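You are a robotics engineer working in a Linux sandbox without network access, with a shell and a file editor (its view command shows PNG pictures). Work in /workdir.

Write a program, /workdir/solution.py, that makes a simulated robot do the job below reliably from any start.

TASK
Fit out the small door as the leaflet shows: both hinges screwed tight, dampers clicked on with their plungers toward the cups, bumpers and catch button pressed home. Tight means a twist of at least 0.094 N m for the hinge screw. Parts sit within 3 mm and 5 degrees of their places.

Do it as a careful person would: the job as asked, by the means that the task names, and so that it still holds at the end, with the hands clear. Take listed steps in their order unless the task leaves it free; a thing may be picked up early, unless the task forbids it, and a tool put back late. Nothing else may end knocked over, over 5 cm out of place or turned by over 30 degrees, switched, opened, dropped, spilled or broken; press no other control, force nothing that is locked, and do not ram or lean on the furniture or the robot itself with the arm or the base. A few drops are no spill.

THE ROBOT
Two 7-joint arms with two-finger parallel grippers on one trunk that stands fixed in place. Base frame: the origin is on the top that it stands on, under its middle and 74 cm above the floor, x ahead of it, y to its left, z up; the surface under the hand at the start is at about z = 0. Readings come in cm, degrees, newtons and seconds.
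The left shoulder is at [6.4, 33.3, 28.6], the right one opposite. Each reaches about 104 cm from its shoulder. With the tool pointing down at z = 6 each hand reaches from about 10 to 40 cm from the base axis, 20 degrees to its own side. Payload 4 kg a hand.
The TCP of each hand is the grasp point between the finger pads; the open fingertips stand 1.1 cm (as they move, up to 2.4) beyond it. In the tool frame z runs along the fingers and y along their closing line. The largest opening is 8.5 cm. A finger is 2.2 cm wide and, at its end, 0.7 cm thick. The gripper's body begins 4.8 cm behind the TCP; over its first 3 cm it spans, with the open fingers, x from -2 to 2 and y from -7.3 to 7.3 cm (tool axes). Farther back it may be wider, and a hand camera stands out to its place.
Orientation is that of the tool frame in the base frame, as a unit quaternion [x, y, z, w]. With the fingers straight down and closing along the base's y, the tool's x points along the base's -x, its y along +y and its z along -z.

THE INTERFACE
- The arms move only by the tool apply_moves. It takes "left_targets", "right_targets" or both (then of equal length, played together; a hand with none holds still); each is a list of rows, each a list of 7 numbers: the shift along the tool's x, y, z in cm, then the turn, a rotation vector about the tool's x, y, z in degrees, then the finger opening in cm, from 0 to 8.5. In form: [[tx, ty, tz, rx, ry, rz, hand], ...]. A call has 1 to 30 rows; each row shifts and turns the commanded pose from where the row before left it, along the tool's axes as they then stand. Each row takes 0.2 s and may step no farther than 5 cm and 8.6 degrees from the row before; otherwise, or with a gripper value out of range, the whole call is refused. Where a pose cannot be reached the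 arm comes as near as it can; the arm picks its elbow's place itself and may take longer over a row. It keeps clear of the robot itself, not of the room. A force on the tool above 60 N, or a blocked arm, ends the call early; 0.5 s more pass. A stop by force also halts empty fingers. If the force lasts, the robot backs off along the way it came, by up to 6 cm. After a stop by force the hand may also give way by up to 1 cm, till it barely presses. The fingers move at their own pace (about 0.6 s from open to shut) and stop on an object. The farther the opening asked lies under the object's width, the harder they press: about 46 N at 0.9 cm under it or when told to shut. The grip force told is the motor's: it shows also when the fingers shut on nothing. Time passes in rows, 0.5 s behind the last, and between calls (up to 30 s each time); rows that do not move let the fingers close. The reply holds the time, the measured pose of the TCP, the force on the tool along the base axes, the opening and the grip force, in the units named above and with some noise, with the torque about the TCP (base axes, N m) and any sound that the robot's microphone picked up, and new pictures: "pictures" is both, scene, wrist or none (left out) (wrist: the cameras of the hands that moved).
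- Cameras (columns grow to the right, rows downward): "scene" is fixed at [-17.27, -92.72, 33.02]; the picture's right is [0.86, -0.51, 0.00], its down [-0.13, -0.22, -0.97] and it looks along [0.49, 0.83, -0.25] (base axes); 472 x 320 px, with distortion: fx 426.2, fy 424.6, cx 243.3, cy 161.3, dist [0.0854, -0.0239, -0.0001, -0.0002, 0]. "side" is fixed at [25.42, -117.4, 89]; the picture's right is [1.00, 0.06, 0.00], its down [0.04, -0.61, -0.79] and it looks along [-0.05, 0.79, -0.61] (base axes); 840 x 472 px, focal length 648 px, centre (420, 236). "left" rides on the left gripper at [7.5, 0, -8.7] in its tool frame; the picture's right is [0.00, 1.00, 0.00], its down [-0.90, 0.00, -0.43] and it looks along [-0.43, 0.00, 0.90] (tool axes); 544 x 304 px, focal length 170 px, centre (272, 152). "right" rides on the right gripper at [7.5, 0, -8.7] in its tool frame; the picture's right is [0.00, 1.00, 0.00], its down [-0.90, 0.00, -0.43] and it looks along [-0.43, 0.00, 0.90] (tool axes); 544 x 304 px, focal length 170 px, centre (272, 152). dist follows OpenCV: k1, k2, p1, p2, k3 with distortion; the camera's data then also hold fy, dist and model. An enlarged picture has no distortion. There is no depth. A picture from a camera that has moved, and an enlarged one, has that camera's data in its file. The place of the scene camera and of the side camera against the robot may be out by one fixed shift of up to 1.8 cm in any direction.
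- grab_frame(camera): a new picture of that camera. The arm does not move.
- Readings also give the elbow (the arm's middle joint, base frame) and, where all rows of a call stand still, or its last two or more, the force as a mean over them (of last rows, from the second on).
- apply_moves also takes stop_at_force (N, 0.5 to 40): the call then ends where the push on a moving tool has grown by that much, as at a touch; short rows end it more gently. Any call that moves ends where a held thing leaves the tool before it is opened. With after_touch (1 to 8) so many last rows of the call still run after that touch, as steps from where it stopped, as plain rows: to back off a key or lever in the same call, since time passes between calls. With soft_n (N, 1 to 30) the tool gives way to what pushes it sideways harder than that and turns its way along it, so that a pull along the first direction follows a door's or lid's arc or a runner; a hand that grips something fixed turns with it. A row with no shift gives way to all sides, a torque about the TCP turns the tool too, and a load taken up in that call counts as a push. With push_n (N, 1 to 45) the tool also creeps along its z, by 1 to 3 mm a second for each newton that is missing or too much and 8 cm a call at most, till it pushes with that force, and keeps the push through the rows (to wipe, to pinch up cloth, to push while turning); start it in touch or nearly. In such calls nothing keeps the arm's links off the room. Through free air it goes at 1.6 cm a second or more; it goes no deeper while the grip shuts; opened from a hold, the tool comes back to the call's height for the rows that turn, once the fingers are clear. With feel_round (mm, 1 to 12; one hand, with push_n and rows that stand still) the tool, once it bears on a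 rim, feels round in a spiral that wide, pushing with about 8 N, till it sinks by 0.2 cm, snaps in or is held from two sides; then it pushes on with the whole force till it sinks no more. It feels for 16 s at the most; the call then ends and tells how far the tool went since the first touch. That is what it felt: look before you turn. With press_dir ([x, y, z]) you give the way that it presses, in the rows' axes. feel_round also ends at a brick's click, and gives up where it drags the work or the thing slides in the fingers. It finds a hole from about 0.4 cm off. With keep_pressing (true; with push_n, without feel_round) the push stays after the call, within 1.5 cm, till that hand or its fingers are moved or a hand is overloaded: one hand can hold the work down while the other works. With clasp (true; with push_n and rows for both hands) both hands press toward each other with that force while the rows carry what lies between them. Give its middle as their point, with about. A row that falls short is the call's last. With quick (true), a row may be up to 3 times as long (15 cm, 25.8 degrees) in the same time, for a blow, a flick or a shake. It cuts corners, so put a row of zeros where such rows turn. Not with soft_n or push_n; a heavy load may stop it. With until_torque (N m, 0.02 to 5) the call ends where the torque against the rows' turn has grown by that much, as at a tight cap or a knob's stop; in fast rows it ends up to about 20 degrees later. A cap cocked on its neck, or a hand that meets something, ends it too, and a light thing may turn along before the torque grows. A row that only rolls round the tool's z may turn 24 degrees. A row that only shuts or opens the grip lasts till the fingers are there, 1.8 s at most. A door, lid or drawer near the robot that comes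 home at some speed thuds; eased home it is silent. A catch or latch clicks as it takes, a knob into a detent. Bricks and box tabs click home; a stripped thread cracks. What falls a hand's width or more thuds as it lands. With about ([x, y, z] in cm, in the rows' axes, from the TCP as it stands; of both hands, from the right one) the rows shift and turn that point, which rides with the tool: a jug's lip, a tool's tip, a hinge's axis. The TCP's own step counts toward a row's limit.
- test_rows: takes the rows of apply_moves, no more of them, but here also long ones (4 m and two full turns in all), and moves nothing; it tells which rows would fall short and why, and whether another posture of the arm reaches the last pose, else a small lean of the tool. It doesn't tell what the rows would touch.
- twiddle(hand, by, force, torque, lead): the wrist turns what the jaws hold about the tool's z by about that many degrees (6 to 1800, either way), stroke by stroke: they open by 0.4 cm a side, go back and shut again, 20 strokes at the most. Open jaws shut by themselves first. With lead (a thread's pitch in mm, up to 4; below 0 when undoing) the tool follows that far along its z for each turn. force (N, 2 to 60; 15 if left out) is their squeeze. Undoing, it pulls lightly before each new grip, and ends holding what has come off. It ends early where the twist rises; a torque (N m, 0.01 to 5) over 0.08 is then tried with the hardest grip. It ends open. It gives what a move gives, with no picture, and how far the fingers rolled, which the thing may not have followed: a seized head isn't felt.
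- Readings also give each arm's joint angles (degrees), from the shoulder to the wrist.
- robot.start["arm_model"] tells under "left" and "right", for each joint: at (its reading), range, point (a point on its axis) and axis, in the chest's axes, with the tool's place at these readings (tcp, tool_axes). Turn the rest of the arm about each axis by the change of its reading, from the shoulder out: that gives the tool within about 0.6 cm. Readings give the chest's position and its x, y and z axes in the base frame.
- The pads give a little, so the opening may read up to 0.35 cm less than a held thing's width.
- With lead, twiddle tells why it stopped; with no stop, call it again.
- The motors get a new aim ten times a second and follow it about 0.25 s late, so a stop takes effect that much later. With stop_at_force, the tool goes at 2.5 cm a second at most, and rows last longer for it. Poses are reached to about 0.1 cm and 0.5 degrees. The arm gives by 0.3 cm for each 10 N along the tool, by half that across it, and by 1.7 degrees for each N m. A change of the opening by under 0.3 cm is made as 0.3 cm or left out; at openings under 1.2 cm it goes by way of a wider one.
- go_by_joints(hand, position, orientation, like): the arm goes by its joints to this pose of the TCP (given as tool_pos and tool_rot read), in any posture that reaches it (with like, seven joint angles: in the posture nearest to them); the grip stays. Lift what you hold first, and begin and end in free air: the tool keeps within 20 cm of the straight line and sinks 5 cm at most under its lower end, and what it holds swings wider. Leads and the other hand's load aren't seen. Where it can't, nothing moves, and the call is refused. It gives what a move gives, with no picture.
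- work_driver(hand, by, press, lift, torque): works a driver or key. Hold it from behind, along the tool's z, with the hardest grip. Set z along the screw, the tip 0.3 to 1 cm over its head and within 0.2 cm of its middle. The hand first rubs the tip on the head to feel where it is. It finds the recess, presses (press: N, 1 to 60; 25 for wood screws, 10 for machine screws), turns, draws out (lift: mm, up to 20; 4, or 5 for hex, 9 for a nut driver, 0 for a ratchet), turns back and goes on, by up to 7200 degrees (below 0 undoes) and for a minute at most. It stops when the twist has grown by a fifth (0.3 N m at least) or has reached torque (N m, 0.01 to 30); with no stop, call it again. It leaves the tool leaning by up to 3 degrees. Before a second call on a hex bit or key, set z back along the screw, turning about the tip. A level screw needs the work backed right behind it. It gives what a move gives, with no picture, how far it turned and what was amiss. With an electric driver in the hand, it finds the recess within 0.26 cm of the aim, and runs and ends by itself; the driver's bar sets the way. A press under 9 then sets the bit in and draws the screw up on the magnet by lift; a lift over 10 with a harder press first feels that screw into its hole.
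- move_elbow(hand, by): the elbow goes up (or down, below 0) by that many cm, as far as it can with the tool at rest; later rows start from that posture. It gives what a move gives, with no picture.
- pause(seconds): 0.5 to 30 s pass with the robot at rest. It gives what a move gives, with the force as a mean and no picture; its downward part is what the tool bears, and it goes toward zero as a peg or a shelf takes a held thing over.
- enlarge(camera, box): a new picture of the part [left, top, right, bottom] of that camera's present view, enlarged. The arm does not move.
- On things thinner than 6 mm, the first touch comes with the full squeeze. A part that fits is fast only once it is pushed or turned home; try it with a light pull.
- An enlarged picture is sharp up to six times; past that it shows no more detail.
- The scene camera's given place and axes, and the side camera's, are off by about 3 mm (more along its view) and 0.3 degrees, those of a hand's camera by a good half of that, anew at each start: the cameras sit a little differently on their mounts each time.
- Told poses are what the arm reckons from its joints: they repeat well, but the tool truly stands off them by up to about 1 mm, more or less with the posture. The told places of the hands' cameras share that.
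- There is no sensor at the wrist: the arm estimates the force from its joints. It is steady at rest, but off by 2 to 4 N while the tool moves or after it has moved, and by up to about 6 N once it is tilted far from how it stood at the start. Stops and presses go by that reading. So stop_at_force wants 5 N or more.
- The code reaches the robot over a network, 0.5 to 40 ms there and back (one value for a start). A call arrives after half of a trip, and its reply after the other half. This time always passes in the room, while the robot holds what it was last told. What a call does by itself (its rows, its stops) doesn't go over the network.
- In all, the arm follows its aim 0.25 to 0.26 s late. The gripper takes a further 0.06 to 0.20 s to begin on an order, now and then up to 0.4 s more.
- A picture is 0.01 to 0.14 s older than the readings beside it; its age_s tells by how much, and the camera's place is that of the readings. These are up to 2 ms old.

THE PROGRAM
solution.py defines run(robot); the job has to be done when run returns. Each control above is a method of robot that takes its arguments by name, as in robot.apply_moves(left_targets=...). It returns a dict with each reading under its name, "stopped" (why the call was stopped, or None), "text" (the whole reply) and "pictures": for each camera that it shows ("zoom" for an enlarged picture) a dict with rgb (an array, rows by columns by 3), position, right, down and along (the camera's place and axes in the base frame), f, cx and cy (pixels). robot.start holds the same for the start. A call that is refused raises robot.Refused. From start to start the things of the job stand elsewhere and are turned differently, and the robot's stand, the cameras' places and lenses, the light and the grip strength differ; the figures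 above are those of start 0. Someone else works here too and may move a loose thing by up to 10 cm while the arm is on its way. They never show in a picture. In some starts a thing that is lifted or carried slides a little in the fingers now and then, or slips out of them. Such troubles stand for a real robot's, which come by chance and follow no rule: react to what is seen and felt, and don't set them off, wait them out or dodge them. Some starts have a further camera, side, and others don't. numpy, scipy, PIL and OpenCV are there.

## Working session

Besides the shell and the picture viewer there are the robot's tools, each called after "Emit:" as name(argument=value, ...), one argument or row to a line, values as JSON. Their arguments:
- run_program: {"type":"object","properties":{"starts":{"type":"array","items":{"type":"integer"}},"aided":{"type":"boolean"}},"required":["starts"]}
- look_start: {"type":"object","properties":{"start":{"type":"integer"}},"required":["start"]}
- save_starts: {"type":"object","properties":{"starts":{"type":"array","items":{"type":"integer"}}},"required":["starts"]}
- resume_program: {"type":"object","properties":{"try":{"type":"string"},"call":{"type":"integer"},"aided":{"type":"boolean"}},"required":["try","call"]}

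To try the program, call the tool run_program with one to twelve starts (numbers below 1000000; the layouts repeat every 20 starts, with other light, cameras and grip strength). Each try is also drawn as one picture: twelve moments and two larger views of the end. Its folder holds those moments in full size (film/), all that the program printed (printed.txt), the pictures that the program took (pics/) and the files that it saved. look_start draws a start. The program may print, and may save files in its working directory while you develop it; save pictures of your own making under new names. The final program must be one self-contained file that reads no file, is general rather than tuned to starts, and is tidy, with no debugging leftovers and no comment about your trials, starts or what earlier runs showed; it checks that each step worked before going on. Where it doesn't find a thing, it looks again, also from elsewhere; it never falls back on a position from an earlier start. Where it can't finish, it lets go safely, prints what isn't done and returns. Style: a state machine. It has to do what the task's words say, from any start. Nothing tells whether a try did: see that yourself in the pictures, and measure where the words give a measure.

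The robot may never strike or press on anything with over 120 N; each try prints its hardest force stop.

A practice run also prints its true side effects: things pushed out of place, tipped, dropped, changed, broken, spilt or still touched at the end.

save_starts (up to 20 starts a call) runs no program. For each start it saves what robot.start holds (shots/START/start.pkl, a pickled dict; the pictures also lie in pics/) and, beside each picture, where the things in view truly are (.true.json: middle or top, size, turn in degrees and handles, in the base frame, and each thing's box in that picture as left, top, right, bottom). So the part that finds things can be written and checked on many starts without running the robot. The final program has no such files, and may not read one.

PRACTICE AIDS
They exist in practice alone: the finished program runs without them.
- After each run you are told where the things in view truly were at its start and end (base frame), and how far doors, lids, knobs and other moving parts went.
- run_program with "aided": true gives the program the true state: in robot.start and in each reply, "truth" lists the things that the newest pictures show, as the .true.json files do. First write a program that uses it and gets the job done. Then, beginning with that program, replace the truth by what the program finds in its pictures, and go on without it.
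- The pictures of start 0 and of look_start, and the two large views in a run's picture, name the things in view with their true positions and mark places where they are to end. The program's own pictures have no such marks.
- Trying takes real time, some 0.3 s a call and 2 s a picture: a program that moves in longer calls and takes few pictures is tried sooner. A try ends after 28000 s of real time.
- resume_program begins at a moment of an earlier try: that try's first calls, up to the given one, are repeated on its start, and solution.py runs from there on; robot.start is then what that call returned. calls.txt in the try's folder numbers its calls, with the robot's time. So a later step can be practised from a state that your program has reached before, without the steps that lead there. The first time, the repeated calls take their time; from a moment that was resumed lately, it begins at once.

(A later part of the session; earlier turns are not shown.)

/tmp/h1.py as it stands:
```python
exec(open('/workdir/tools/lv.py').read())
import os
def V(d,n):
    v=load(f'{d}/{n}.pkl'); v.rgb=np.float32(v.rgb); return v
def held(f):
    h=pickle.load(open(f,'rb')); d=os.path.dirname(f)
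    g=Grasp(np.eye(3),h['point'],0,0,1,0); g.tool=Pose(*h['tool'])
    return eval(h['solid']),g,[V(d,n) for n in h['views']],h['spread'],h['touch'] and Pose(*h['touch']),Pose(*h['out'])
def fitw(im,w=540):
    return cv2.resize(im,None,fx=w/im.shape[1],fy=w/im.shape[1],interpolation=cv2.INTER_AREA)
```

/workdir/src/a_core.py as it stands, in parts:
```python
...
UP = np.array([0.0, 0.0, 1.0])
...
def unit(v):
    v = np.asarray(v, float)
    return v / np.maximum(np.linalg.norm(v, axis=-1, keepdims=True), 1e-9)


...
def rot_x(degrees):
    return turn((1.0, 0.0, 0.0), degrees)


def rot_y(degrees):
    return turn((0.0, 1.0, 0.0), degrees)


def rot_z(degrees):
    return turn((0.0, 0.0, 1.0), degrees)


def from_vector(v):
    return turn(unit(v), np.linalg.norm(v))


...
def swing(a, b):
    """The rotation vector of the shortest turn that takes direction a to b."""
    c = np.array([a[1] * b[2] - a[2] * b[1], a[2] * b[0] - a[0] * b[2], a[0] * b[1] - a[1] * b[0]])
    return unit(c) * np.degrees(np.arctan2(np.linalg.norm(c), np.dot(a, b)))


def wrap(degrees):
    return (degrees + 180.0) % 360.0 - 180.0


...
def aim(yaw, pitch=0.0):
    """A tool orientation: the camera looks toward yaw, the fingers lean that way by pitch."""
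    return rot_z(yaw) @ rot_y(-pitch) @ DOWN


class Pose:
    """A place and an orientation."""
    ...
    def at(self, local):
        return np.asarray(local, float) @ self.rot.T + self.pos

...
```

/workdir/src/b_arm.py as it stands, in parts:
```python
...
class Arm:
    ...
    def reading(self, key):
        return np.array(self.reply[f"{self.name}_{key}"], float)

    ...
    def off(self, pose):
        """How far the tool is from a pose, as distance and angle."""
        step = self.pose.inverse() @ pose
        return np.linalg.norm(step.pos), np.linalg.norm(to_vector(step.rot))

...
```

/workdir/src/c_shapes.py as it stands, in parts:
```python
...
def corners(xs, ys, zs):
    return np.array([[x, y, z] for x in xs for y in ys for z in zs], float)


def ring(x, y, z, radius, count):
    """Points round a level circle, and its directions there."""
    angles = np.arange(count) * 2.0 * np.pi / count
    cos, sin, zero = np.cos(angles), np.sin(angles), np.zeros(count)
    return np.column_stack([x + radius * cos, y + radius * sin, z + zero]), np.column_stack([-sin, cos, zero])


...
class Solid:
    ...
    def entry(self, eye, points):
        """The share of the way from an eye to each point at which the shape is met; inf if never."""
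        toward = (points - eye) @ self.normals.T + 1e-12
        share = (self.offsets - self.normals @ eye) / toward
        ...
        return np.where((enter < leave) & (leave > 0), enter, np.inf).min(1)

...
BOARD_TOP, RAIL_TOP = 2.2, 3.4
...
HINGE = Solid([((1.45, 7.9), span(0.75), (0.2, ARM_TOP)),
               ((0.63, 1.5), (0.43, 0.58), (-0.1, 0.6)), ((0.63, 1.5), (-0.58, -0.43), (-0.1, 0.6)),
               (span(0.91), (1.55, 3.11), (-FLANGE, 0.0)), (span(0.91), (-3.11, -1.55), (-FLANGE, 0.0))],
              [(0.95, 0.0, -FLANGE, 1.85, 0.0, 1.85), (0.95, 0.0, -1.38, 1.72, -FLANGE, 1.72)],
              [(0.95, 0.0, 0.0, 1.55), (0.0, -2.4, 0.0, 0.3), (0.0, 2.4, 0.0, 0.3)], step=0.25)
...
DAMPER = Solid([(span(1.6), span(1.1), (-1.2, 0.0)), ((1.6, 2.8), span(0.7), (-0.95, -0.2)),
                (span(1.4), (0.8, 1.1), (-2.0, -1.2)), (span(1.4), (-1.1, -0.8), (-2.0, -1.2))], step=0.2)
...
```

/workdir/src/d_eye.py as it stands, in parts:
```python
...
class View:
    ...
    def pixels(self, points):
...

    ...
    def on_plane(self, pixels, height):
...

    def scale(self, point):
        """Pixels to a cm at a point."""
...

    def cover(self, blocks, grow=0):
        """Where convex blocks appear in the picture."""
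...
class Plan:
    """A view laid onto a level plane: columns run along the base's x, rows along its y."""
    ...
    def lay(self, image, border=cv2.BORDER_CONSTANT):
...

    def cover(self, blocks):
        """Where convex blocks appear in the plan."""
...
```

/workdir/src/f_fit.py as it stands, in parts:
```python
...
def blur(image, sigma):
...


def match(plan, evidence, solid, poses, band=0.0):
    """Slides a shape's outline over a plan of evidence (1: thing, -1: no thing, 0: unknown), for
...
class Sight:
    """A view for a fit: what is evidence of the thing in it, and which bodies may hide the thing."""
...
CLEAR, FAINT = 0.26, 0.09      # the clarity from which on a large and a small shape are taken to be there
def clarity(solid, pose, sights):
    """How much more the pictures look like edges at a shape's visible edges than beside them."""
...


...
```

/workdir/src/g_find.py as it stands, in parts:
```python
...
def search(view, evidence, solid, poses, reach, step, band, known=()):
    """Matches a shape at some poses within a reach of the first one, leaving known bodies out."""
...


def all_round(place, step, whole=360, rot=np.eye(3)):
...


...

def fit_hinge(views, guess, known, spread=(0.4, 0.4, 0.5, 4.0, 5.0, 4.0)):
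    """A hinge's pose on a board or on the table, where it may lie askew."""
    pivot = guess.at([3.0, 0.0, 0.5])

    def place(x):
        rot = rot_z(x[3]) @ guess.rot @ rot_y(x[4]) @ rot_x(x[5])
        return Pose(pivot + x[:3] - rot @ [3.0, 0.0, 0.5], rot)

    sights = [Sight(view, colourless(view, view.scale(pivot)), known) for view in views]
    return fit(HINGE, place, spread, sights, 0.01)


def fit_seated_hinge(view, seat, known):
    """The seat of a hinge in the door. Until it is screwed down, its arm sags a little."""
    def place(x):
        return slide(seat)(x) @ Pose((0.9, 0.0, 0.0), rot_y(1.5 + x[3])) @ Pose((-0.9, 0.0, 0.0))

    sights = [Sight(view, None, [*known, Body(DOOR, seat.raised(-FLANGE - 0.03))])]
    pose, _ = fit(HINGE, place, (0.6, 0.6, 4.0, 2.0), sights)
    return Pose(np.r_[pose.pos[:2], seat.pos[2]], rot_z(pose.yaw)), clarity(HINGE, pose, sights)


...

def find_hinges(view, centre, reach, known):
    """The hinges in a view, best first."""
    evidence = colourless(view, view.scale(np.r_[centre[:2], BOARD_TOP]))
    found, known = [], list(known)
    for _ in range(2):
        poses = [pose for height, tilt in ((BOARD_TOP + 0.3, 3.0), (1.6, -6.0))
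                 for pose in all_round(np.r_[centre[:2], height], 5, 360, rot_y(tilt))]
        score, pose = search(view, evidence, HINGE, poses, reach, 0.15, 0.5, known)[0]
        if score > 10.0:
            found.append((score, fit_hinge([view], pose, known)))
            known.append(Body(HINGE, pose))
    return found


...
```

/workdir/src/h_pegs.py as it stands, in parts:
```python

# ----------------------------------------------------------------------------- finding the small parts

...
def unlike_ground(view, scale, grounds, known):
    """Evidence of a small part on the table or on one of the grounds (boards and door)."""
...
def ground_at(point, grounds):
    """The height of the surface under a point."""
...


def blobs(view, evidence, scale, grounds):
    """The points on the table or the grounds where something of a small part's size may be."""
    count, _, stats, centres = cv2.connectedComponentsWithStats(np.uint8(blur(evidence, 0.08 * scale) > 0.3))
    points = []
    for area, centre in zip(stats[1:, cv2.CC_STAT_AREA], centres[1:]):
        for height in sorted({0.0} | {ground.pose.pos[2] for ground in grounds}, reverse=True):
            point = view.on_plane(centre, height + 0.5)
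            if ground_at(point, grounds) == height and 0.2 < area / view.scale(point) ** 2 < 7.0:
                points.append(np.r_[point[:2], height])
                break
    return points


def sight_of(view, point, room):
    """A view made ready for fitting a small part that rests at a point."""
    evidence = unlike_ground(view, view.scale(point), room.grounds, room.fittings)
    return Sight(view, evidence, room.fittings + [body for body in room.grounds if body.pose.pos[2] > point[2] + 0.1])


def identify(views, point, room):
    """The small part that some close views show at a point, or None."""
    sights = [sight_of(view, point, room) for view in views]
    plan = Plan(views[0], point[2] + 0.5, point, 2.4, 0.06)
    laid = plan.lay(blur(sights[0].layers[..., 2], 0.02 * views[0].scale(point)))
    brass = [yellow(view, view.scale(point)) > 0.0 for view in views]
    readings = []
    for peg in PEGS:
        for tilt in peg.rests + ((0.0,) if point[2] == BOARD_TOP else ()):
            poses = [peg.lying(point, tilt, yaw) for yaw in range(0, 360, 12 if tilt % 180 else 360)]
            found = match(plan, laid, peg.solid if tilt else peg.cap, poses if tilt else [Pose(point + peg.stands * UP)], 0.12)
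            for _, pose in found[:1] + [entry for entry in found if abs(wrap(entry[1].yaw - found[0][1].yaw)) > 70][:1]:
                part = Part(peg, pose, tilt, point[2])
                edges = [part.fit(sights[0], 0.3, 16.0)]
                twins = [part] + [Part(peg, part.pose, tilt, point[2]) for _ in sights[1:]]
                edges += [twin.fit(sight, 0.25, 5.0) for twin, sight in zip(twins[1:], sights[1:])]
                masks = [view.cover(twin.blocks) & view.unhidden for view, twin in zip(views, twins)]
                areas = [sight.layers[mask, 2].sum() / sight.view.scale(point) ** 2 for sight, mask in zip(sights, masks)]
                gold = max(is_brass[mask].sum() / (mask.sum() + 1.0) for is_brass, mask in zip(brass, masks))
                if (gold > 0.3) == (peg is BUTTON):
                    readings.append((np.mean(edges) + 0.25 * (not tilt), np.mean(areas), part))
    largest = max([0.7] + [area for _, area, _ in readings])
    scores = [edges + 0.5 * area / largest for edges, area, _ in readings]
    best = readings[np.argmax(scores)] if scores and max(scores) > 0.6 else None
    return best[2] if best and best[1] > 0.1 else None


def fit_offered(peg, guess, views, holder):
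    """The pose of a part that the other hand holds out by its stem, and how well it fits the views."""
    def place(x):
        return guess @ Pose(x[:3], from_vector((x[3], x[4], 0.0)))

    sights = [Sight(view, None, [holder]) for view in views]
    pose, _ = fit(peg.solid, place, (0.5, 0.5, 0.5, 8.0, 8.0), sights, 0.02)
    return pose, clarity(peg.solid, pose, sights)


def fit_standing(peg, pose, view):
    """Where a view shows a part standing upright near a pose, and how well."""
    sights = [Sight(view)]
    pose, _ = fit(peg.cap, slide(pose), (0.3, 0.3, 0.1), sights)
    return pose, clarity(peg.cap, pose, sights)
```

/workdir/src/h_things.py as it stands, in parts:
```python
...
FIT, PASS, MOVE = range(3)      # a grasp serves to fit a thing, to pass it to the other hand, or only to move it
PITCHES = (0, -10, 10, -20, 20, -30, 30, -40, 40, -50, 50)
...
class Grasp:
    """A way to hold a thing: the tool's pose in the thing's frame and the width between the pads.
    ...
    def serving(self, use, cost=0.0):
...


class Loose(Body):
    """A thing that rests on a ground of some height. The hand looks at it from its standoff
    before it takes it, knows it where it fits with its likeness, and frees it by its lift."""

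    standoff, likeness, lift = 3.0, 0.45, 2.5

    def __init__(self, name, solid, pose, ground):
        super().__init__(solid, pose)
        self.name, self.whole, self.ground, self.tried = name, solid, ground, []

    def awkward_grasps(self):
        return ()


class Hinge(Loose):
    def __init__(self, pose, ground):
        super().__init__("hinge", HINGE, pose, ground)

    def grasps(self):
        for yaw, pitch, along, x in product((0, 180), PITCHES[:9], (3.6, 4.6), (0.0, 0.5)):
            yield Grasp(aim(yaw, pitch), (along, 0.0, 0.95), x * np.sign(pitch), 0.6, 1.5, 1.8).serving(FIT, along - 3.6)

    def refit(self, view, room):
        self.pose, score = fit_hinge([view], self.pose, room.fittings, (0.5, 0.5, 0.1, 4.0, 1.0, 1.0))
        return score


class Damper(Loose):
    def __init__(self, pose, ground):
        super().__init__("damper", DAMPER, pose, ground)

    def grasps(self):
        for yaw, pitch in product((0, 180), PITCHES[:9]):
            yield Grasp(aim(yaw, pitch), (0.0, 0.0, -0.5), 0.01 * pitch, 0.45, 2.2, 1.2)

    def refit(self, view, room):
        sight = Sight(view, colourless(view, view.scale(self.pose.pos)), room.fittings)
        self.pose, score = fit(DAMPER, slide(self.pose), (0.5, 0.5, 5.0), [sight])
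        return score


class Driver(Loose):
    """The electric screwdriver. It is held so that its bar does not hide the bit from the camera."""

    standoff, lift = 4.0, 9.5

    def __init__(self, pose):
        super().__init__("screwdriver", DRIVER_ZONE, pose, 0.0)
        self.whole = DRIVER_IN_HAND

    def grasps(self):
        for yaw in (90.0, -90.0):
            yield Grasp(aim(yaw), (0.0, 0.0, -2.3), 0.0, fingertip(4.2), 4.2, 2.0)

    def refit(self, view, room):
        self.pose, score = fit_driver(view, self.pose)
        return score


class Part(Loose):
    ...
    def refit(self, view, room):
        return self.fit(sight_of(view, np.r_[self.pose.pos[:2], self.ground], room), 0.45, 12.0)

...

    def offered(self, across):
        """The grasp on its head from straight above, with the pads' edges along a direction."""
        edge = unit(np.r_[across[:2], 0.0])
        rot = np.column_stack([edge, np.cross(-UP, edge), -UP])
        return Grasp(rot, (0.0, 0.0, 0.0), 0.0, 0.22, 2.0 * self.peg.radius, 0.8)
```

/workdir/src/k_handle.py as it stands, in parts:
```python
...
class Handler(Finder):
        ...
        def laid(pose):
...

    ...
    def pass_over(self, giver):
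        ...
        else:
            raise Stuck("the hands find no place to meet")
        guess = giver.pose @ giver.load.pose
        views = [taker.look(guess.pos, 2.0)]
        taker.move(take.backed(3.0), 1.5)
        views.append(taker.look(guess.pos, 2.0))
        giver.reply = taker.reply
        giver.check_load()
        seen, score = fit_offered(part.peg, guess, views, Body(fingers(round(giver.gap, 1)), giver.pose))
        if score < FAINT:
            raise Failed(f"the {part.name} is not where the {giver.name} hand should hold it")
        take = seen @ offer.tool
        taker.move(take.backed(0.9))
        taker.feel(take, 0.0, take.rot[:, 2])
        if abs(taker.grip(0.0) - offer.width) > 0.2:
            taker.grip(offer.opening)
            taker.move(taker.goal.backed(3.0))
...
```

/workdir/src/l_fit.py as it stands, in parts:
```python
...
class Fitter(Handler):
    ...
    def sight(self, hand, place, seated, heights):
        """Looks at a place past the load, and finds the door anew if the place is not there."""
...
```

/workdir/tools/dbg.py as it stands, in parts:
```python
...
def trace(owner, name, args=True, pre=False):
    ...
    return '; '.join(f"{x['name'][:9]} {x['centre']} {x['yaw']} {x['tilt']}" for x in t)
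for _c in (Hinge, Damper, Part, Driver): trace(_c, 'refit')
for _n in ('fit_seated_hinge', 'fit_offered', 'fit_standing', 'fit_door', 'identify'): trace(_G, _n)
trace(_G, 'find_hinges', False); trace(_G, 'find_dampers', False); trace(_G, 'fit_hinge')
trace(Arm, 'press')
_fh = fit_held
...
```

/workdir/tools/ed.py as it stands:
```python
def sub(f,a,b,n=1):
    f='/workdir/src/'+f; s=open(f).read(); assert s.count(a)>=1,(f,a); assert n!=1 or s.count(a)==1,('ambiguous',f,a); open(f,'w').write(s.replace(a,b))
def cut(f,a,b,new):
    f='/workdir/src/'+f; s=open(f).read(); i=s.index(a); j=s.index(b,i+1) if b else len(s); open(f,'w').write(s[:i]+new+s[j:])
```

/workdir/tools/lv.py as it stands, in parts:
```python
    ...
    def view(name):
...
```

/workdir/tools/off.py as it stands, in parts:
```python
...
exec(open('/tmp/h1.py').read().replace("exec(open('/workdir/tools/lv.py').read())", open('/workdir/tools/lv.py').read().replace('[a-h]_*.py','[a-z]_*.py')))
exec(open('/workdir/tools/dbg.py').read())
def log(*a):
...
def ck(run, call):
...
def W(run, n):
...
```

Emit:
run_program(
  starts=[3,6,10,14,18,19],
  aided=true,
)

```text
start 3: the program ran to its end; ended at 251 s after 190 calls; force stops 0; side effects: none; picture: runs/033_start3/film.png
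truly, at the start (base frame, cm): small door middle [27.3, -0.6, 1.0], turned -92.0 degrees; soft-close hinge middle [36.4, 31.8, 2.4], turned -106.0 degrees; soft-close hinge middle [34.2, 23.7, 2.4], turned -106.0 degrees; clip-on damper middle [26.8, 34.5, 3.7], turned -106.0 degrees; clip-on damper middle [24.5, 26.4, 3.7], turned -106.0 degrees; hinge screw middle [15.6, -22.5, 0.3], turned -125.0 degrees; hinge screw middle [17.7, -26.0, 0.3], turned -85.0 degrees; hinge screw middle [17.3, -34.0, 0.3], turned 83.0 degrees; hinge screw middle [20.5, -37.1, 0.3], turned 65.0 degrees; push-in bumper middle [32.9, -23.5, 0.6], turned -103.0 degrees; push-in bumper middle [28.8, -27.5, 2.3], turned -90.0 degrees; catch button middle [28.8, -32.5, 2.3], turned -90.0 degrees; electric cross screwdriver middle [42.9, -26.6, 15.9], turned -80.0 degrees; way bar (green end pushed in: it drives in; red: o middle [42.4, -26.6, 10.8], slid to 0.5 (shut -0.5, open 0.5); cross screwdriver middle [44.4, -35.0, 10.1], turned -80.0 degrees; electric cross screwdriver shaft middle [42.9, -26.5, 5.5], turned to 0.0 degrees (shut 0.0, open 360.0)
truly, at the end (base frame, cm): small door middle [27.3, -0.6, 1.0], turned -92.0 degrees; soft-close hinge middle [36.4, 31.8, 2.4], turned -106.0 degrees; soft-close hinge middle [29.5, 3.2, 3.4], turned 35.0 degrees; clip-on damper middle [26.9, -1.6, 2.9], turned 71.0 degrees; clip-on damper middle [8.3, 27.1, 1.0], turned 124.0 degrees; hinge screw middle [15.6, -22.5, 0.3], turned -125.0 degrees; hinge screw middle [17.7, -26.0, 0.3], turned -85.0 degrees; hinge screw middle [17.3, -34.0, 0.3], turned 83.0 degrees; hinge screw middle [20.5, -37.1, 0.3], turned 65.0 degrees; push-in bumper middle [32.9, -23.5, 0.6], turned -103.0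 degrees; push-in bumper middle [28.8, -27.5, 2.3], turned -90.0 degrees; catch button middle [28.8, -32.5, 2.3], turned -90.0 degrees; hinge board middle [31.8, 28.7, 1.7], turned -106.0 degrees; cross screwdriver middle [44.4, -35.0, 10.1], turned -80.0 degrees; electric cross screwdriver middle [42.9, -26.6, 15.9], turned -80.0 degrees; way bar (green end pushed in: it drives in; red: o middle [42.4, -26.6, 10.8], slid to 0.5 (shut -0.5, open 0.5)
truly, parts that move: way bar (green end pushed in: it drives in; red: o slides from -5 (shut) to 5 (open) mm: 5 at the start, 5 to 5 on the way, 5 at the end; electric cross screwdriver shaft turns from 0 (shut) to 360 (open) degrees: 0 at the start, 0 to 0 on the way, 0 at the end

start 6: the program ran to its end; ended at 282 s after 222 calls; force stops 0; side effects: none; picture: runs/033_start6/film.png
truly, at the start (base frame, cm): small door middle [25.7, -1.2, 1.0], turned -12.0 degrees; soft-close hinge middle [34.8, 33.2, 2.4], turned -79.0 degrees; soft-close hinge middle [36.4, 24.9, 2.4], turned -79.0 degrees; clip-on damper middle [25.0, 31.2, 3.7], turned -79.0 degrees; clip-on damper middle [26.6, 23.0, 3.7], turned -79.0 degrees; hinge screw middle [18.3, -22.5, 0.3], turned -96.0 degrees; hinge screw middle [25.5, -39.0, 0.3], turned -95.0 degrees; hinge screw middle [18.1, -23.9, 0.3], turned 82.0 degrees; hinge screw middle [18.0, -41.5, 0.3], turned -92.0 degrees; push-in bumper middle [28.8, -22.5, 2.3], turned -90.0 degrees; push-in bumper middle [32.1, -31.7, 0.6], turned 101.0 degrees; catch button middle [28.8, -15.7, 0.8], turned -167.0 degrees; electric cross screwdriver middle [43.0, -27.4, 15.9], turned -104.0 degrees; way bar (green end pushed in: it drives in; red: o middle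 [42.6, -27.2, 10.8], slid to 0.5 (shut -0.5, open 0.5); cross screwdriver middle [41.1, -35.7, 10.1], turned -104.0 degrees; electric cross screwdriver shaft middle [43.1, -27.3, 5.5], turned to 0.0 degrees (shut 0.0, open 360.0)
truly, at the end (base frame, cm): small door middle [25.7, -1.2, 1.0], turned -12.0 degrees; soft-close hinge middle [20.2, 23.8, 1.3], turned 18.0 degrees; soft-close hinge middle [29.4, 23.4, 3.7], turned -44.0 degrees; clip-on damper middle [6.9, 0.2, 1.0], turned -51.0 degrees; clip-on damper middle [34.1, -3.4, 3.0], turned 84.0 degrees; hinge screw middle [18.3, -22.5, 0.3], turned -96.0 degrees; hinge screw middle [25.5, -39.0, 0.3], turned -95.0 degrees; hinge screw middle [18.1, -23.9, 0.3], turned 82.0 degrees; hinge screw middle [18.0, -41.5, 0.3], turned -92.0 degrees; push-in bumper middle [28.8, -22.5, 2.3], turned -90.0 degrees; push-in bumper middle [32.1, -31.7, 0.6], turned 101.0 degrees; catch button middle [28.8, -15.7, 0.8], turned -167.0 degrees; hinge board middle [32.1, 28.3, 1.7], turned -79.0 degrees; cross screwdriver middle [41.1, -35.7, 10.1], turned -104.0 degrees; electric cross screwdriver middle [43.0, -27.4, 15.9], turned -104.0 degrees; way bar (green end pushed in: it drives in; red: o middle [42.6, -27.2, 10.8], slid to 0.5 (shut -0.5, open 0.5)
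truly, parts that move: way bar (green end pushed in: it drives in; red: o slides from -5 (shut) to 5 (open) mm: 5 at the start, 5 to 5 on the way, 5 at the end; electric cross screwdriver shaft turns from 0 (shut) to 360 (open) degrees: 0 at the start, 0 to 0 on the way, 0 at the end

start 10: the program ran to its end; ended at 270 s after 218 calls; force stops 0; side effects: none; picture: runs/033_start10/film.png
truly, at the start (base frame, cm): small door middle [29.2, 1.4, 1.0], turned 178.0 degrees; soft-close hinge middle [31.0, 39.1, 2.4], turned -105.0 degrees; soft-close hinge middle [34.7, 27.1, 2.2], turned -114.0 degrees; clip-on damper middle [21.3, 41.7, 3.7], turned -105.0 degrees; clip-on damper middle [19.1, 33.6, 3.7], turned -105.0 degrees; hinge screw middle [11.8, -23.4, 0.3], turned -123.0 degrees; hinge screw middle [17.0, -34.6, 0.3], turned -73.0 degrees; hinge screw middle [14.9, -37.2, 0.4], turned 14.0 degrees; push-in bumper middle [27.4, -25.2, 0.6], turned 26.0 degrees; push-in bumper middle [23.8, -22.5, 2.3], turned -90.0 degrees; catch button middle [21.9, -34.9, 0.8], turned 82.0 degrees; electric cross screwdriver middle [38.0, -21.6, 15.9], turned -105.0 degrees; cross screwdriver middle [35.8, -29.8, 10.1], turned -105.0 degrees; way bar (green end pushed in: it drives in; red: o middle [37.5, -21.4, 10.8], slid to 0.5 (shut -0.5, open 0.5); electric cross screwdriver shaft middle [38.1, -21.5, 5.5], turned to 0.0 degrees (shut 0.0, open 360.0); door leaflet middle [57.4, 5.0, 13.3], turned -90.0 degrees
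truly, at the end (base frame, cm): small door middle [29.2, 1.4, 1.0], turned 178.0 degrees; soft-close hinge middle [30.9, 39.1, 2.4], turned -105.0 degrees; soft-close hinge middle [35.6, 0.7, 3.1], turned 167.0 degrees; clip-on damper middle [24.0, 37.1, 3.3], turned -96.0 degrees; clip-on damper middle [31.5, -4.8, 2.9], turned -73.0 degrees; hinge screw middle [11.8, -23.4, 0.3], turned -123.0 degrees; hinge screw middle [17.0, -34.6, 0.3], turned -73.0 degrees; hinge screw middle [14.9, -37.2, 0.4], turned 14.0 degrees; hinge screw middle [11.6, -16.1, 0.3], turned 165.0 degrees; push-in bumper middle [27.4, -25.2, 0.6], turned 26.0 degrees; push-in bumper middle [23.8, -22.5, 2.3], turned -90.0 degrees; catch button middle [21.9, -34.9, 0.8], turned 82.0 degrees; hinge board middle [26.4, 36.0, 1.7], turned -105.0 degrees; cross screwdriver middle [35.8, -29.8, 10.1], turned -105.0 degrees; electric cross screwdriver middle [38.0, -21.6, 15.9], turned -105.0 degrees; way bar (green end pushed in: it drives in; red: o middle [37.5, -21.4, 10.8], slid to 0.5 (shut -0.5, open 0.5)
truly, parts that move: way bar (green end pushed in: it drives in; red: o slides from -5 (shut) to 5 (open) mm: 5 at the start, 5 to 5 on the way, 5 at the end; electric cross screwdriver shaft turns from 0 (shut) to 360 (open) degrees: 0 at the start, 0 to 0 on the way, 0 at the end

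start 14: the program ran to its end; ended at 280 s after 217 calls; force stops 0; side effects: none; picture: runs/033_start14/film.png
truly, at the start (base frame, cm): small door middle [31.1, -2.2, 1.0], turned 1.0 degrees; soft-close hinge middle [35.8, 26.5, 2.4], turned -86.0 degrees; soft-close hinge middle [36.4, 18.1, 2.4], turned -86.0 degrees; clip-on damper middle [25.8, 25.8, 3.7], turned -86.0 degrees; clip-on damper middle [26.3, 17.4, 3.7], turned -86.0 degrees; hinge screw middle [24.0, -45.7, 0.3], turned -4.0 degrees; hinge screw middle [17.8, -28.1, 0.3], turned -87.0 degrees; hinge screw middle [19.6, -35.0, 0.3], turned -65.0 degrees; push-in bumper middle [29.0, -23.0, 0.6], turned -168.0 degrees; catch button middle [32.5, -40.7, 0.6], turned -169.0 degrees; electric cross screwdriver middle [40.2, -26.7, 15.9], turned -97.0 degrees; cross screwdriver middle [39.3, -35.2, 10.1], turned -97.0 degrees; way bar (green end pushed in: it drives in; red: o middle [39.8, -26.6, 10.8], slid to 0.5 (shut -0.5, open 0.5); door leaflet middle [60.9, -1.5, 13.3], turned -86.0 degrees; electric cross screwdriver shaft middle [40.3, -26.6, 5.5], turned to 0.0 degrees (shut 0.0, open 360.0); tool block middle [39.8, -30.8, 3.5], turned -97.0 degrees
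truly, at the end (base frame, cm): small door middle [31.1, -2.2, 1.0], turned 1.0 degrees; soft-close hinge middle [39.3, 21.7, 3.4], turned 60.0 degrees; soft-close hinge middle [23.3, 1.5, 3.1], turned 169.0 degrees; clip-on damper middle [8.8, 26.7, 1.0], turned 136.0 degrees; clip-on damper middle [29.3, -1.5, 3.0], turned 99.0 degrees; hinge screw middle [24.0, -45.7, 0.3], turned -4.0 degrees; push-in bumper middle [29.0, -23.0, 0.6], turned -168.0 degrees; catch button middle [32.5, -40.7, 0.6], turned -169.0 degrees; hinge board middle [32.5, 22.0, 1.7], turned -86.0 degrees; cross screwdriver middle [39.3, -35.2, 10.1], turned -97.0 degrees; electric cross screwdriver middle [40.2, -26.7, 15.9], turned -97.0 degrees; door leaflet middle [60.9, -1.5, 13.3], turned -86.0 degrees; way bar (green end pushed in: it drives in; red: o middle [39.8, -26.6, 10.8], slid to 0.5 (shut -0.5, open 0.5); screw board middle [26.0, -32.5, 1.1], turned -90.0 degrees; tool block middle [39.8, -30.8, 3.5], turned -97.0 degrees
truly, parts that move: way bar (green end pushed in: it drives in; red: o slides from -5 (shut) to 5 (open) mm: 5 at the start, 5 to 5 on the way, 5 at the end; electric cross screwdriver shaft turns from 0 (shut) to 360 (open) degrees: 0 at the start, 0 to 0 on the way, 0 at the end

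start 18: the program ran to its end; ended at 245 s after 177 calls; force stops 0; side effects: none; picture: runs/033_start18/film.png
truly, at the start (base frame, cm): small door middle [32.0, -10.8, 1.0], turned -153.0 degrees; soft-close hinge middle [35.4, 24.8, 2.2], turned 21.0 degrees; soft-close hinge middle [35.2, 12.4, 2.4], turned -93.0 degrees; clip-on damper middle [25.6, 21.3, 3.7], turned -93.0 degrees; clip-on damper middle [25.2, 13.0, 3.7], turned -93.0 degrees; hinge screw middle [16.0, -46.0, 0.3], turned -162.0 degrees; hinge screw middle [16.6, -37.8, 0.3], turned -122.0 degrees; hinge screw middle [18.6, -34.0, 0.3], turned -147.0 degrees; hinge screw middle [19.9, -48.3, 0.3], turned -57.0 degrees; push-in bumper middle [28.8, -32.5, 2.3], turned -90.0 degrees; push-in bumper middle [32.6, -38.3, 0.6], turned 13.0 degrees; catch button middle [30.7, -49.3, 0.8], turned -22.0 degrees; cross screwdriver middle [41.2, -43.9, 10.1], turned -81.0 degrees; door leaflet middle [61.7, -1.6, 13.3], turned -89.0 degrees; electric cross screwdriver middle [39.8, -35.5, 15.9], turned -81.0 degrees; way bar (green end pushed in: it drives in; red: o middle [39.3, -35.5, 10.8], slid to 0.5 (shut -0.5, open 0.5)
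truly, at the end (base frame, cm): small door middle [32.0, -10.8, 1.0], turned -153.0 degrees; soft-close hinge middle [35.4, 24.8, 2.2], turned 21.0 degrees; soft-close hinge middle [35.2, 12.4, 2.4], turned -93.0 degrees; clip-on damper middle [44.5, -4.4, 2.9], turned -117.0 degrees; clip-on damper middle [26.7, -23.2, 2.9], turned -55.0 degrees; hinge screw middle [16.0, -46.0, 0.3], turned -162.0 degrees; hinge screw middle [16.6, -37.8, 0.3], turned -122.0 degrees; hinge screw middle [18.6, -34.0, 0.3], turned -147.0 degrees; hinge screw middle [19.9, -48.3, 0.3], turned -57.0 degrees; push-in bumper middle [28.8, -32.5, 2.3], turned -90.0 degrees; push-in bumper middle [32.6, -38.3, 0.6], turned 13.0 degrees; catch button middle [30.7, -49.3, 0.8], turned -22.0 degrees; hinge board middle [31.8, 16.8, 1.7], turned -93.0 degrees; cross screwdriver middle [41.2, -43.9, 10.1], turned -81.0 degrees; electric cross screwdriver middle [39.8, -35.5, 15.9], turned -81.0 degrees; way bar (green end pushed in: it drives in; red: o middle [39.3, -35.5, 10.8], slid to 0.5 (shut -0.5, open 0.5)
truly, parts that move: way bar (green end pushed in: it drives in; red: o slides from -5 (shut) to 5 (open) mm: 5 at the start, 5 to 5 on the way, 5 at the end; electric cross screwdriver shaft turns from 0 (shut) to 360 (open) degrees: 0 at the start, 0 to 0 on the way, 0 at the end

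start 19: the program ran to its end; ended at 323 s after 222 calls; force stops 0; side effects: none; picture: runs/033_start19/film.png
truly, at the start (base frame, cm): small door middle [30.1, -12.9, 1.0], turned -167.0 degrees; soft-close hinge middle [37.4, 24.8, 2.2], turned -11.0 degrees; soft-close hinge middle [36.5, 12.6, 2.4], turned -90.0 degrees; clip-on damper middle [26.5, 20.9, 3.7], turned -90.0 degrees; clip-on damper middle [26.5, 12.5, 3.7], turned -90.0 degrees; hinge screw middle [16.4, -45.9, 0.3], turned -123.0 degrees; hinge screw middle [15.7, -35.5, 0.3], turned 145.0 degrees; hinge screw middle [22.9, -49.7, 0.3], turned -73.0 degrees; push-in bumper middle [28.8, -32.5, 2.3], turned -90.0 degrees; push-in bumper middle [30.2, -47.1, 0.6], turned 167.0 degrees; catch button middle [35.0, -40.6, 0.8], turned 64.0 degrees; cross screwdriver middle [40.1, -43.5, 10.1], turned -85.0 degrees; door leaflet middle [60.8, -4.3, 13.3], turned -89.0 degrees; electric cross screwdriver middle [39.3, -35.0, 15.9], turned -85.0 degrees; way bar (green end pushed in: it drives in; red: o middle [38.9, -35.0, 10.8], slid to 0.5 (shut -0.5, open 0.5); tool block middle [39.8, -39.1, 3.5], turned -85.0 degrees
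truly, at the end (base frame, cm): small door middle [30.1, -12.9, 1.0], turned -167.0 degrees; soft-close hinge middle [36.3, -15.1, 3.1], turned 172.0 degrees; soft-close hinge middle [36.5, 12.6, 2.4], turned -90.0 degrees; clip-on damper middle [15.0, 29.2, 1.0], turned 152.0 degrees; clip-on damper middle [25.5, 17.7, 3.2], turned -79.0 degrees; hinge screw middle [16.4, -45.9, 0.3], turned -123.0 degrees; hinge screw middle [15.7, -35.5, 0.3], turned 145.0 degrees; hinge screw middle [22.9, -49.7, 0.3], turned -73.0 degrees; push-in bumper middle [30.2, -47.1, 0.6], turned 167.0 degrees; catch button middle [35.0, -40.6, 0.8], turned 64.0 degrees; hinge board middle [32.9, 16.7, 1.7], turned -90.0 degrees; cross screwdriver middle [40.1, -43.5, 10.1], turned -85.0 degrees; electric cross screwdriver middle [39.3, -35.0, 15.9], turned -85.0 degrees; way bar (green end pushed in: it drives in; red: o middle [38.9, -35.0, 10.8], slid to 0.5 (shut -0.5, open 0.5); door leaflet middle [60.8, -4.3, 13.3], turned -89.0 degrees; tool block middle [39.8, -39.1, 3.5], turned -85.0 degrees
truly, parts that move: way bar (green end pushed in: it drives in; red: o slides from -5 (shut) to 5 (open) mm: 5 at the start, 5 to 5 on the way, 5 at the end; electric cross screwdriver shaft turns from 0 (shut) to 360 (open) degrees: 0 at the start, 0 to 0 on the way, 0 at the end
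```

```bash
cd /workdir; grep -H "DROP\|ERR\|SWEEP" runs/033_*/log.txt | grep -v SWEEP | sed 's/runs.033_start//; s/.log.txt//; s/  */ /g' | cut -c1-130; cat > /tmp/c4.py <<'E'
exec(open('/workdir/tools/off.py').read())
import re
def drops():
    for d in sorted(glob.glob('/workdir/runs/033_*')):
        for l in open(d+'/log.txt'):
            m=re.search(r'DROP (\w+) \[(.*?)\] v(\d+) v(\d+) v(\d+) \[(.*?)\] (\S+) (\S+)',l)
            if m: yield d,m[1],np.array(m[2].split(),float),[int(m[k]) for k in (3,4,5)],np.array(m[6].split(),float),float(m[7]),float(m[8])
def crop(v,c,r,px=170,im=None):
    p=v.pixels(c); s=v.scale(c)*r; im=np.clip(v.rgb,0,255).astype(np.uint8) if im is None else im
    k=px/(2*s); return cv2.warpAffine(im,np.array([[k,0,px/2-k*p[0]],[0,k,px/2-k*p[1]]]),(px,px),flags=cv2.INTER_AREA)
if sys.argv[1:]==['show']:
    ims=[]
    for d,nm,spot,ns,c,yaw,tilt in drops():
        v=W(d,ns[1]); j=ck(d,ns[2]); e=unlike_ground(v,v.scale(c),j.room.grounds,j.room.fittings)
        ims.append(np.vstack([crop(v,c,6),crop(v,c,6,im=np.dstack([np.uint8((e+1)*127)]*3))]))
    ims+=[ims[0]*0]*(-len(ims)%10)
    cv2.imwrite('/workdir/view/a.png',np.vstack([np.hstack(ims[k:k+10]) for k in range(0,len(ims),10)])[...,::-1])
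E
python3 /tmp/c4.py show
```

```text
10:[117 168s] DROP damper [22.11 0.56 1.9 ] v0108 v0113 v0117 [32.4 -4.1 2.9] -79.0 180
10:[153 204s] DROP hinge [36.06 -0.96 1.9 ] v0144 v0149 v0153 [35.6 0.7 3.1] 167.0 16
10:[184 233s] DROP hinge [13.8 32.77 0. ] v0175 v0180 v0184 [30.9 39.1 2.4] -105.0 3
10:[218 270s] DROP damper [26.8 35.77 2.2 ] v0209 v0214 v0218 [24. 37.1 3.3] -96.0 90
14:[116 171s] DROP damper [19.78 18.97 0. ] v0107 v0112 v0116 [26.3 17.4 3.7] -86.0 0
14:[150 208s] DROP damper [37.96 -1.15 1.9 ] v0141 v0146 v0150 [29.3 -1.5 3. ] 140.0 90
14:[183 240s] DROP hinge [23.95 -0.41 1.9 ] v0174 v0179 v0183 [23.3 1.5 3.1] 169.0 16
14:[217 280s] DROP hinge [32.78 21.97 2.2 ] v0208 v0213 v0217 [39.3 21.7 3.4] 60.0 16
18:[130 186s] DROP damper [39.04 -9.62 1.9 ] v0121 v0126 v0130 [44.5 -4.4 2.9] -117.0 180
18:[170 237s] DROP damper [ 26.06 -14.95 1.9 ] v0157 v0166 v0170 [ 26.7 -23.2 2.9] -55.0 180
18:[170 237s] ERR IndexError('list index out of range')
18:[177 245s] ERR Lost('the damper is not where it was')
19:[138 211s] DROP damper [20.02 14.16 0. ] v0126 v0131 v0138 [26.5 12.5 3.7] -90.0 0
19:[144 221s] ERR Lost('the damper is not where it was')
19:[184 278s] DROP hinge [ 37.4 -13.24 1.9 ] v0171 v0180 v0184 [ 36.3 -15.1 3.1] 172.0 16
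19:[220 323s] DROP damper [33.02 17.16 2.2 ] v0211 v0216 v0220 [25.5 17.7 3.2] -79.0 180
3:[115 166s] DROP damper [28.07 -7.49 1.9 ] v0106 v0111 v0115 [26.9 -1.6 2.9] 71.0 0
3:[148 200s] DROP hinge [29.54 6.46 1.9 ] v0139 v0144 v0148 [29.5 3.2 3.4] 35.0 0
3:[185 246s] DROP damper [19.05 25.81 0. ] v0173 v0181 v0185 [ 8.3 27.1 1. ] 124.0 180
3:[190 251s] ERR Lost('the damper is not where it was')
6:[119 181s] DROP damper [19.26 2.29 1.9 ] v0109 v0114 v0119 [6.9 0.2 1. ] -51.0 0
6:[152 211s] DROP damper [32.73 -1.67 1.9 ] v0143 v0148 v0152 [34.1 -3.4 3. ] 84.0 90
6:[189 252s] DROP hinge [19.27 25.37 0. ] v0180 v0185 v0189 [20.2 23.8 1.3] 18.0 22
6:[222 282s] DROP hinge [32.27 28.37 2.2 ] v0213 v0218 v0222 [29.4 23.4 3.7] -44.0 0
```

View /workdir/view/a.png

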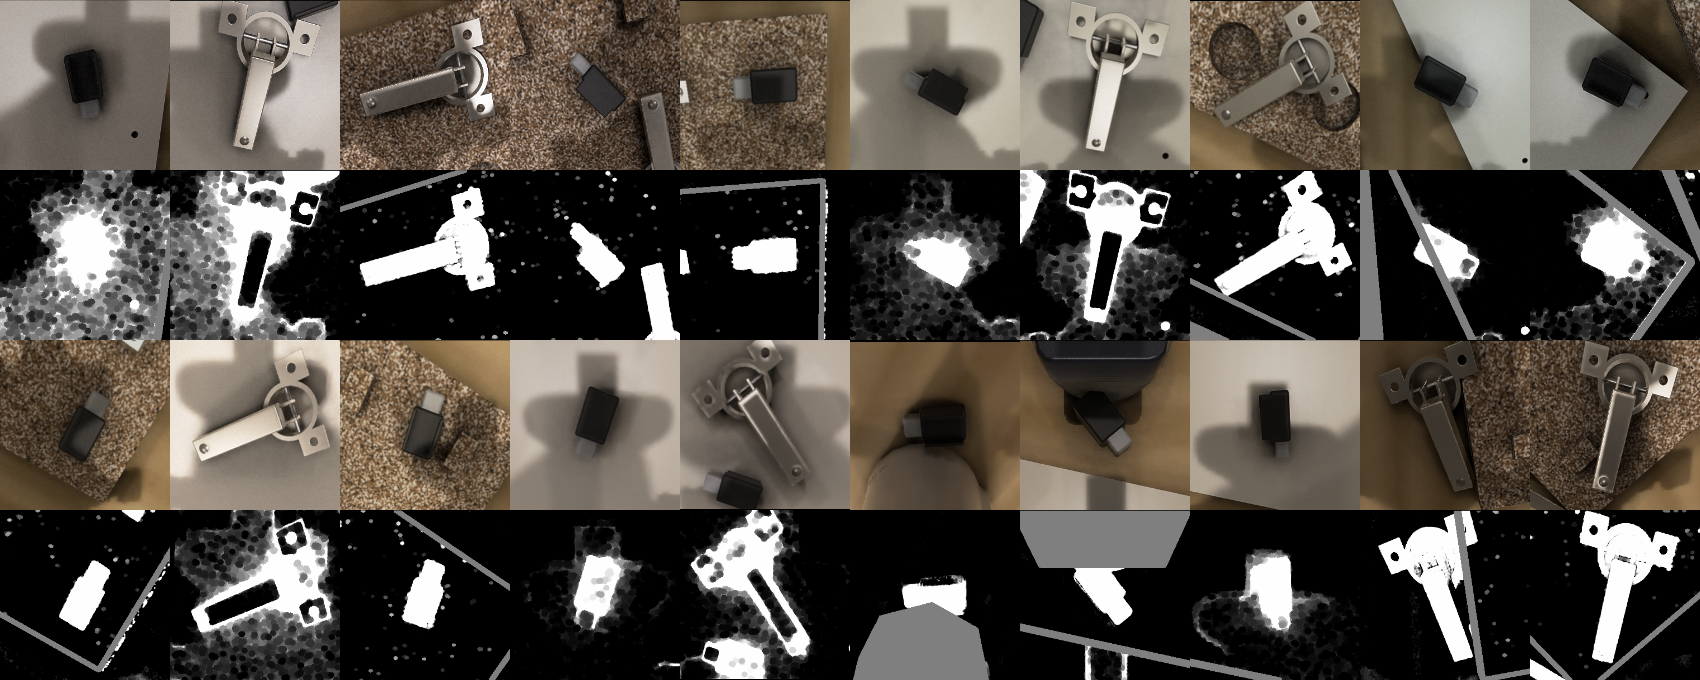

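```bash
cd /workdir; cat > /tmp/ed2.py <<'E'
exec(open('/workdir/tools/ed.py').read())
cut('g_find.py','def fit_hinge(','def fit_seated_hinge(','')
cut('g_find.py','\n\ndef find_hinges(',None,'')
sub('h_pegs.py','finding the small parts','finding the loose things')
cut('h_pegs.py','def blobs(','def identify(','''def blobs(view, evidence, scale, grounds):
    """The points on the table or the grounds where something may be, each with its area."""
    count, _, stats, centres = cv2.connectedComponentsWithStats(np.uint8(blur(evidence, 0.08 * scale) > 0.3))
    found = []
    for area, centre in zip(stats[1:, cv2.CC_STAT_AREA], centres[1:]):
        for height in sorted({0.0} | {ground.pose.pos[2] for ground in grounds}, reverse=True):
            point = view.on_plane(centre, height + 0.5)
            if ground_at(point, grounds) == height:
                found.append((np.r_[point[:2], height], area / view.scale(point) ** 2))
                break
    return [(point, area) for point, area in found if 0.2 < area < 80.0]


def sight_of(view, point, room, but=None):
    """A view made ready for fitting a thing that rests at a point."""
    known = room.fittings + [thing for thing in room.loose if thing is not but]
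    evidence = unlike_ground(view, view.scale(point), room.grounds, known)
    return Sight(view, evidence, known + [body for body in room.grounds if body.pose.pos[2] > point[2] + 0.1])


def identify_large(views, point, room):
    """The hinge or damper that some close views show at a point, or None."""
    sights = [sight_of(view, point, room) for view in views]
    smooth = blur(sights[0].layers[..., 2], 0.04 * views[0].scale(point))
    grounds = {ground_at(near, room.grounds) for near in point + ring(0.0, 0.0, 0.0, 2.5, 8)[0]}
    for kind in (Hinge, Damper):
        readings = []
        for rest in [rest for ground in grounds for rest in kind.rests(ground)]:
            plan = Plan(views[0], rest.pos[2], point, kind.reach, 0.1)
            poses = all_round(np.r_[point[:2], rest.pos[2]], 6, 360, rest.rot)
            found = match(plan, plan.lay(smooth) * plan.seen, kind.shape, poses, 0.4)
            for area, pose in found[:1] + [entry for entry in found if abs(wrap(entry[1].yaw - found[0][1].yaw)) > 90][:1]:
                if area > kind.least_area:
                    thing = kind(pose, room)
                    thing.fit(sights, (0.6, 0.6, 0.6, 7.0, 9.0, 9.0))
                    readings.append((thing.fit(sights, (0.3, 0.3, 0.3, 3.0, 6.0, 6.0)), thing))
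        LAB.append(readings)
        score, thing = max(readings, key=lambda reading: reading[0], default=(0.0, None))
        if score > CLEAR:
            return kind(thing.pose, room)
    return None


''')
sub('h_pegs.py','def identify(views','def identify_small(views')
sub('h_pegs.py','''    laid = plan.lay(blur(sights[0].layers[..., 2], 0.02 * views[0].scale(point)))
''','''    laid = plan.lay(blur(sights[0].layers[..., 2], 0.02 * views[0].scale(point)))
    laid[~plan.cover([ring(*plan.point(40, 40), 2.1, 24)[0]]) & (laid > 0.0)] = 0.0
''')
cut('h_pegs.py','def fit_offered(','def fit_standing(','''def fit_offered(thing, guess, views, holder):
    """The pose of a thing that the other hand holds out, and how well it fits the views."""
    def place(x):
        return guess @ Pose(x[:3], from_vector(x[3:]))

    sights = [Sight(view, None, [holder]) for view in views]
    pose, _ = fit(thing.whole, place, (0.5, 0.5, 0.5, 8.0, 8.0, 0.1 if isinstance(thing, Part) else 3.0), sights, 0.02)
    return pose, clarity(thing.whole, pose, sights)


''')
cut('h_things.py','class Loose(','class Driver(','''class Loose(Body):
    """A thing that rests on a ground of some height. The hand looks at it from its standoff
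    before it takes it, knows it where it fits with its likeness, and frees it by its lift."""

    standoff, likeness, lift = 3.0, 0.45, 2.5

    def __init__(self, name, solid, pose, ground):
        super().__init__(solid, pose)
        self.name, self.whole, self.ground, self.tried = name, solid, ground, []

    def awkward_grasps(self):
        return ()


def from_above(edge):
    """The tool's axes in a thing's frame for a grasp from its top, with the pads' edges along a direction."""
    edge = unit(np.r_[edge[:2], 0.0])
    return np.column_stack([edge, np.cross(-UP, edge), -UP])


class Large(Loose):
    """A hinge or a damper, which may lie askew. It is sought within its reach, where its least area shows."""

    likeness = 0.8 * CLEAR

    def __init__(self, pose, room):
        super().__init__(type(self).__name__.lower(), self.shape, pose, ground_at(pose.at(self.shape.middles[0]), room.grounds))

    @classmethod
    def lying(cls, ground, *rots):
        return [Pose((ground - (cls.shape.corners @ rot[2]).min()) * UP, rot) for rot in rots]

    def fit(self, sights, spread):
        """Moves it to where some pictures show it, and tells how clearly they do."""
        guess, middle = self.pose, self.solid.corners.mean(0)

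        def place(x):
            rot = rot_z(x[3]) @ guess.rot @ rot_y(x[4]) @ rot_x(x[5])
            return Pose(guess.at(middle) + x[:3] - rot @ middle, rot)

        self.pose, _ = fit(self.solid, place, spread, sights, 0.01)
        return clarity(self.solid, self.pose, [Sight(sight.view, None, sight.hiders) for sight in sights])

    def refit(self, view, room):
        return self.fit([sight_of(view, np.r_[self.pose.pos[:2], self.ground], room, self)], (0.5, 0.5, 0.1, 4.0, 1.0, 1.0))


class Hinge(Large):
    shape, reach, least_area = HINGE, 9.0, 5.0

    @classmethod
    def rests(cls, ground):
        in_pocket = [Pose((BOARD_TOP + 0.2) * UP, rot_y(3.0))] * (ground == BOARD_TOP)
        return cls.lying(ground, rot_y(-4.0), rot_y(16.0)) + in_pocket

    def grasps(self):
        for yaw, pitch, along, x in product((0, 180), PITCHES[:9], (3.6, 4.6), (0.0, 0.5)):
            yield Grasp(aim(yaw, pitch), (along, 0.0, 0.95), x * np.sign(pitch), 0.6, 1.5, 1.8).serving(FIT, along - 3.6)


class Damper(Large):
    shape, reach, least_area = DAMPER, 5.0, 2.0

    @classmethod
    def rests(cls, ground):
        on_rail = [Pose((RAIL_TOP + 1.3) * UP)] * (ground == BOARD_TOP)
        return cls.lying(ground, *(rot_x(roll) for roll in (0, 90, 180, 270))) + on_rail

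    def grasps(self):
        """The grasps across its sides and, where it has fallen over, across its ends."""
        for yaw, pitch in product((0, 180), PITCHES[:9]):
            yield Grasp(aim(yaw, pitch), (0.0, 0.0, -0.5), 0.01 * pitch, 0.45, 2.2, 1.2)
        for yaw, roll in product((90, -90), range(90, 271, 15)):
            yield Grasp(rot_x(roll) @ aim(yaw), (0.6, 0.0, -0.6), 0.0, 0.4, 4.4, 1.2).serving(PASS)

    def offered(self, edge):
        return Grasp(from_above(edge), (0.0, 0.0, -0.5), 0.0, 0.45, 2.2, 1.2)


''')
cut('h_things.py','    def offered(self, across)',None,'''    def offered(self, edge):
        return Grasp(from_above(edge), (0.0, 0.0, 0.0), 0.0, 0.22, 2.0 * self.peg.radius, 0.8)
''')
sub('h_things.py','self.ground], room), 0.45, 12.0)','self.ground], room, self), 0.45, 12.0)')
sub('k_handle.py','fit_offered(part.peg,','fit_offered(part,')
E
python3 /tmp/ed2.py
python3 - <<'E'
s=open('/workdir/tools/dbg.py').read()
s=s.replace("trace(_G, 'find_hinges', False); trace(_G, 'find_dampers', False); trace(_G, 'fit_hinge')\n","").replace("'identify')","'identify_small', 'identify_large')").replace("for _c in (Hinge, Damper, Part, Driver)","for _c in (Large, Part, Driver)")
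s+="LAB = []\n"
open('/workdir/tools/dbg.py','w').write(s)
E
cat > /tmp/c5.py <<'E'
sys_argv=__import__('sys').argv[1:]
exec(open('/tmp/c4.py').read().split("if sys.argv")[0])
import time
ims=[]
for k,(d,nm,spot,ns,c,yaw,tilt) in enumerate(drops()):
    if sys_argv and k%2!=int(sys_argv[0]): continue
    j=ck(d,ns[2]); room=j.room; room.loose[:]=[]
    v=W(d,ns[0]); sc=v.scale(spot); bs=blobs(v,unlike_ground(v,sc,room.grounds,room.fittings),sc,room.grounds)
    near=sorted(bs,key=lambda b:np.linalg.norm((b[0]-c)[:2]))
    p,a=near[0] if np.linalg.norm((near[0][0]-c)[:2])<4 else (np.r_[c[:2],ground_at(c,room.grounds)],-1)
    LAB.clear(); t=time.process_time(); vs=[W(d,ns[1]),W(d,ns[2])]; th=identify_large(vs,p,room); t=time.process_time()-t
    print(k,nm,c,yaw,tilt,f'blob {np.linalg.norm((p-c)[:2]):.1f} a{a:.0f} n{len(bs)}','->',th and (th.name[0],th.pose.at((0.6,0,-1) if th.name=='damper' else (3.4,0,0.1)),round(th.pose.yaw),round(np.linalg.norm(swing(UP,th.pose.rot[:,2])))),[[f'{s:.2f}/{np.linalg.norm(swing(UP,x.pose.rot[:,2])):.0f}' for s,x in sorted(r,key=lambda e:-e[0])[:3]] for r in LAB],f'{t:.0f}s')
E
(python3 /tmp/c5.py 0 > /tmp/o0 2>&1 & python3 /tmp/c5.py 1 > /tmp/o1 2>&1; wait); sort -n /tmp/o0 /tmp/o1 | sed "s/'//g; s/array//; s/  */ /g" | cut -c1-220
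```

```text
 ~~~~~~~~~~~~~~^^^^^^^^^^^
 ~~~~~~~~~~~~~~^^^^^^^^^^^
 LAB.clear(); t=time.process_time(); vs=[W(d,ns[1]),W(d,ns[2])]; th=identify_large(vs,p,room); t=time.process_time()-t
 LAB.clear(); t=time.process_time(); vs=[W(d,ns[1]),W(d,ns[2])]; th=identify_large(vs,p,room); t=time.process_time()-t
 File "/tmp/c5.py", line 11, in <module>
 File "/tmp/c5.py", line 11, in <module>
 File "<string>", line 103, in g
 File "<string>", line 103, in g
 File "<string>", line 1166, in identify_large
 File "<string>", line 1166, in identify_large
 File "<string>", line 1305, in rests
 File "<string>", line 1305, in rests
Traceback (most recent call last):
Traceback (most recent call last):
TypeError: cant multiply sequence by non-int of type numpy.bool
TypeError: cant multiply sequence by non-int of type numpy.bool
```

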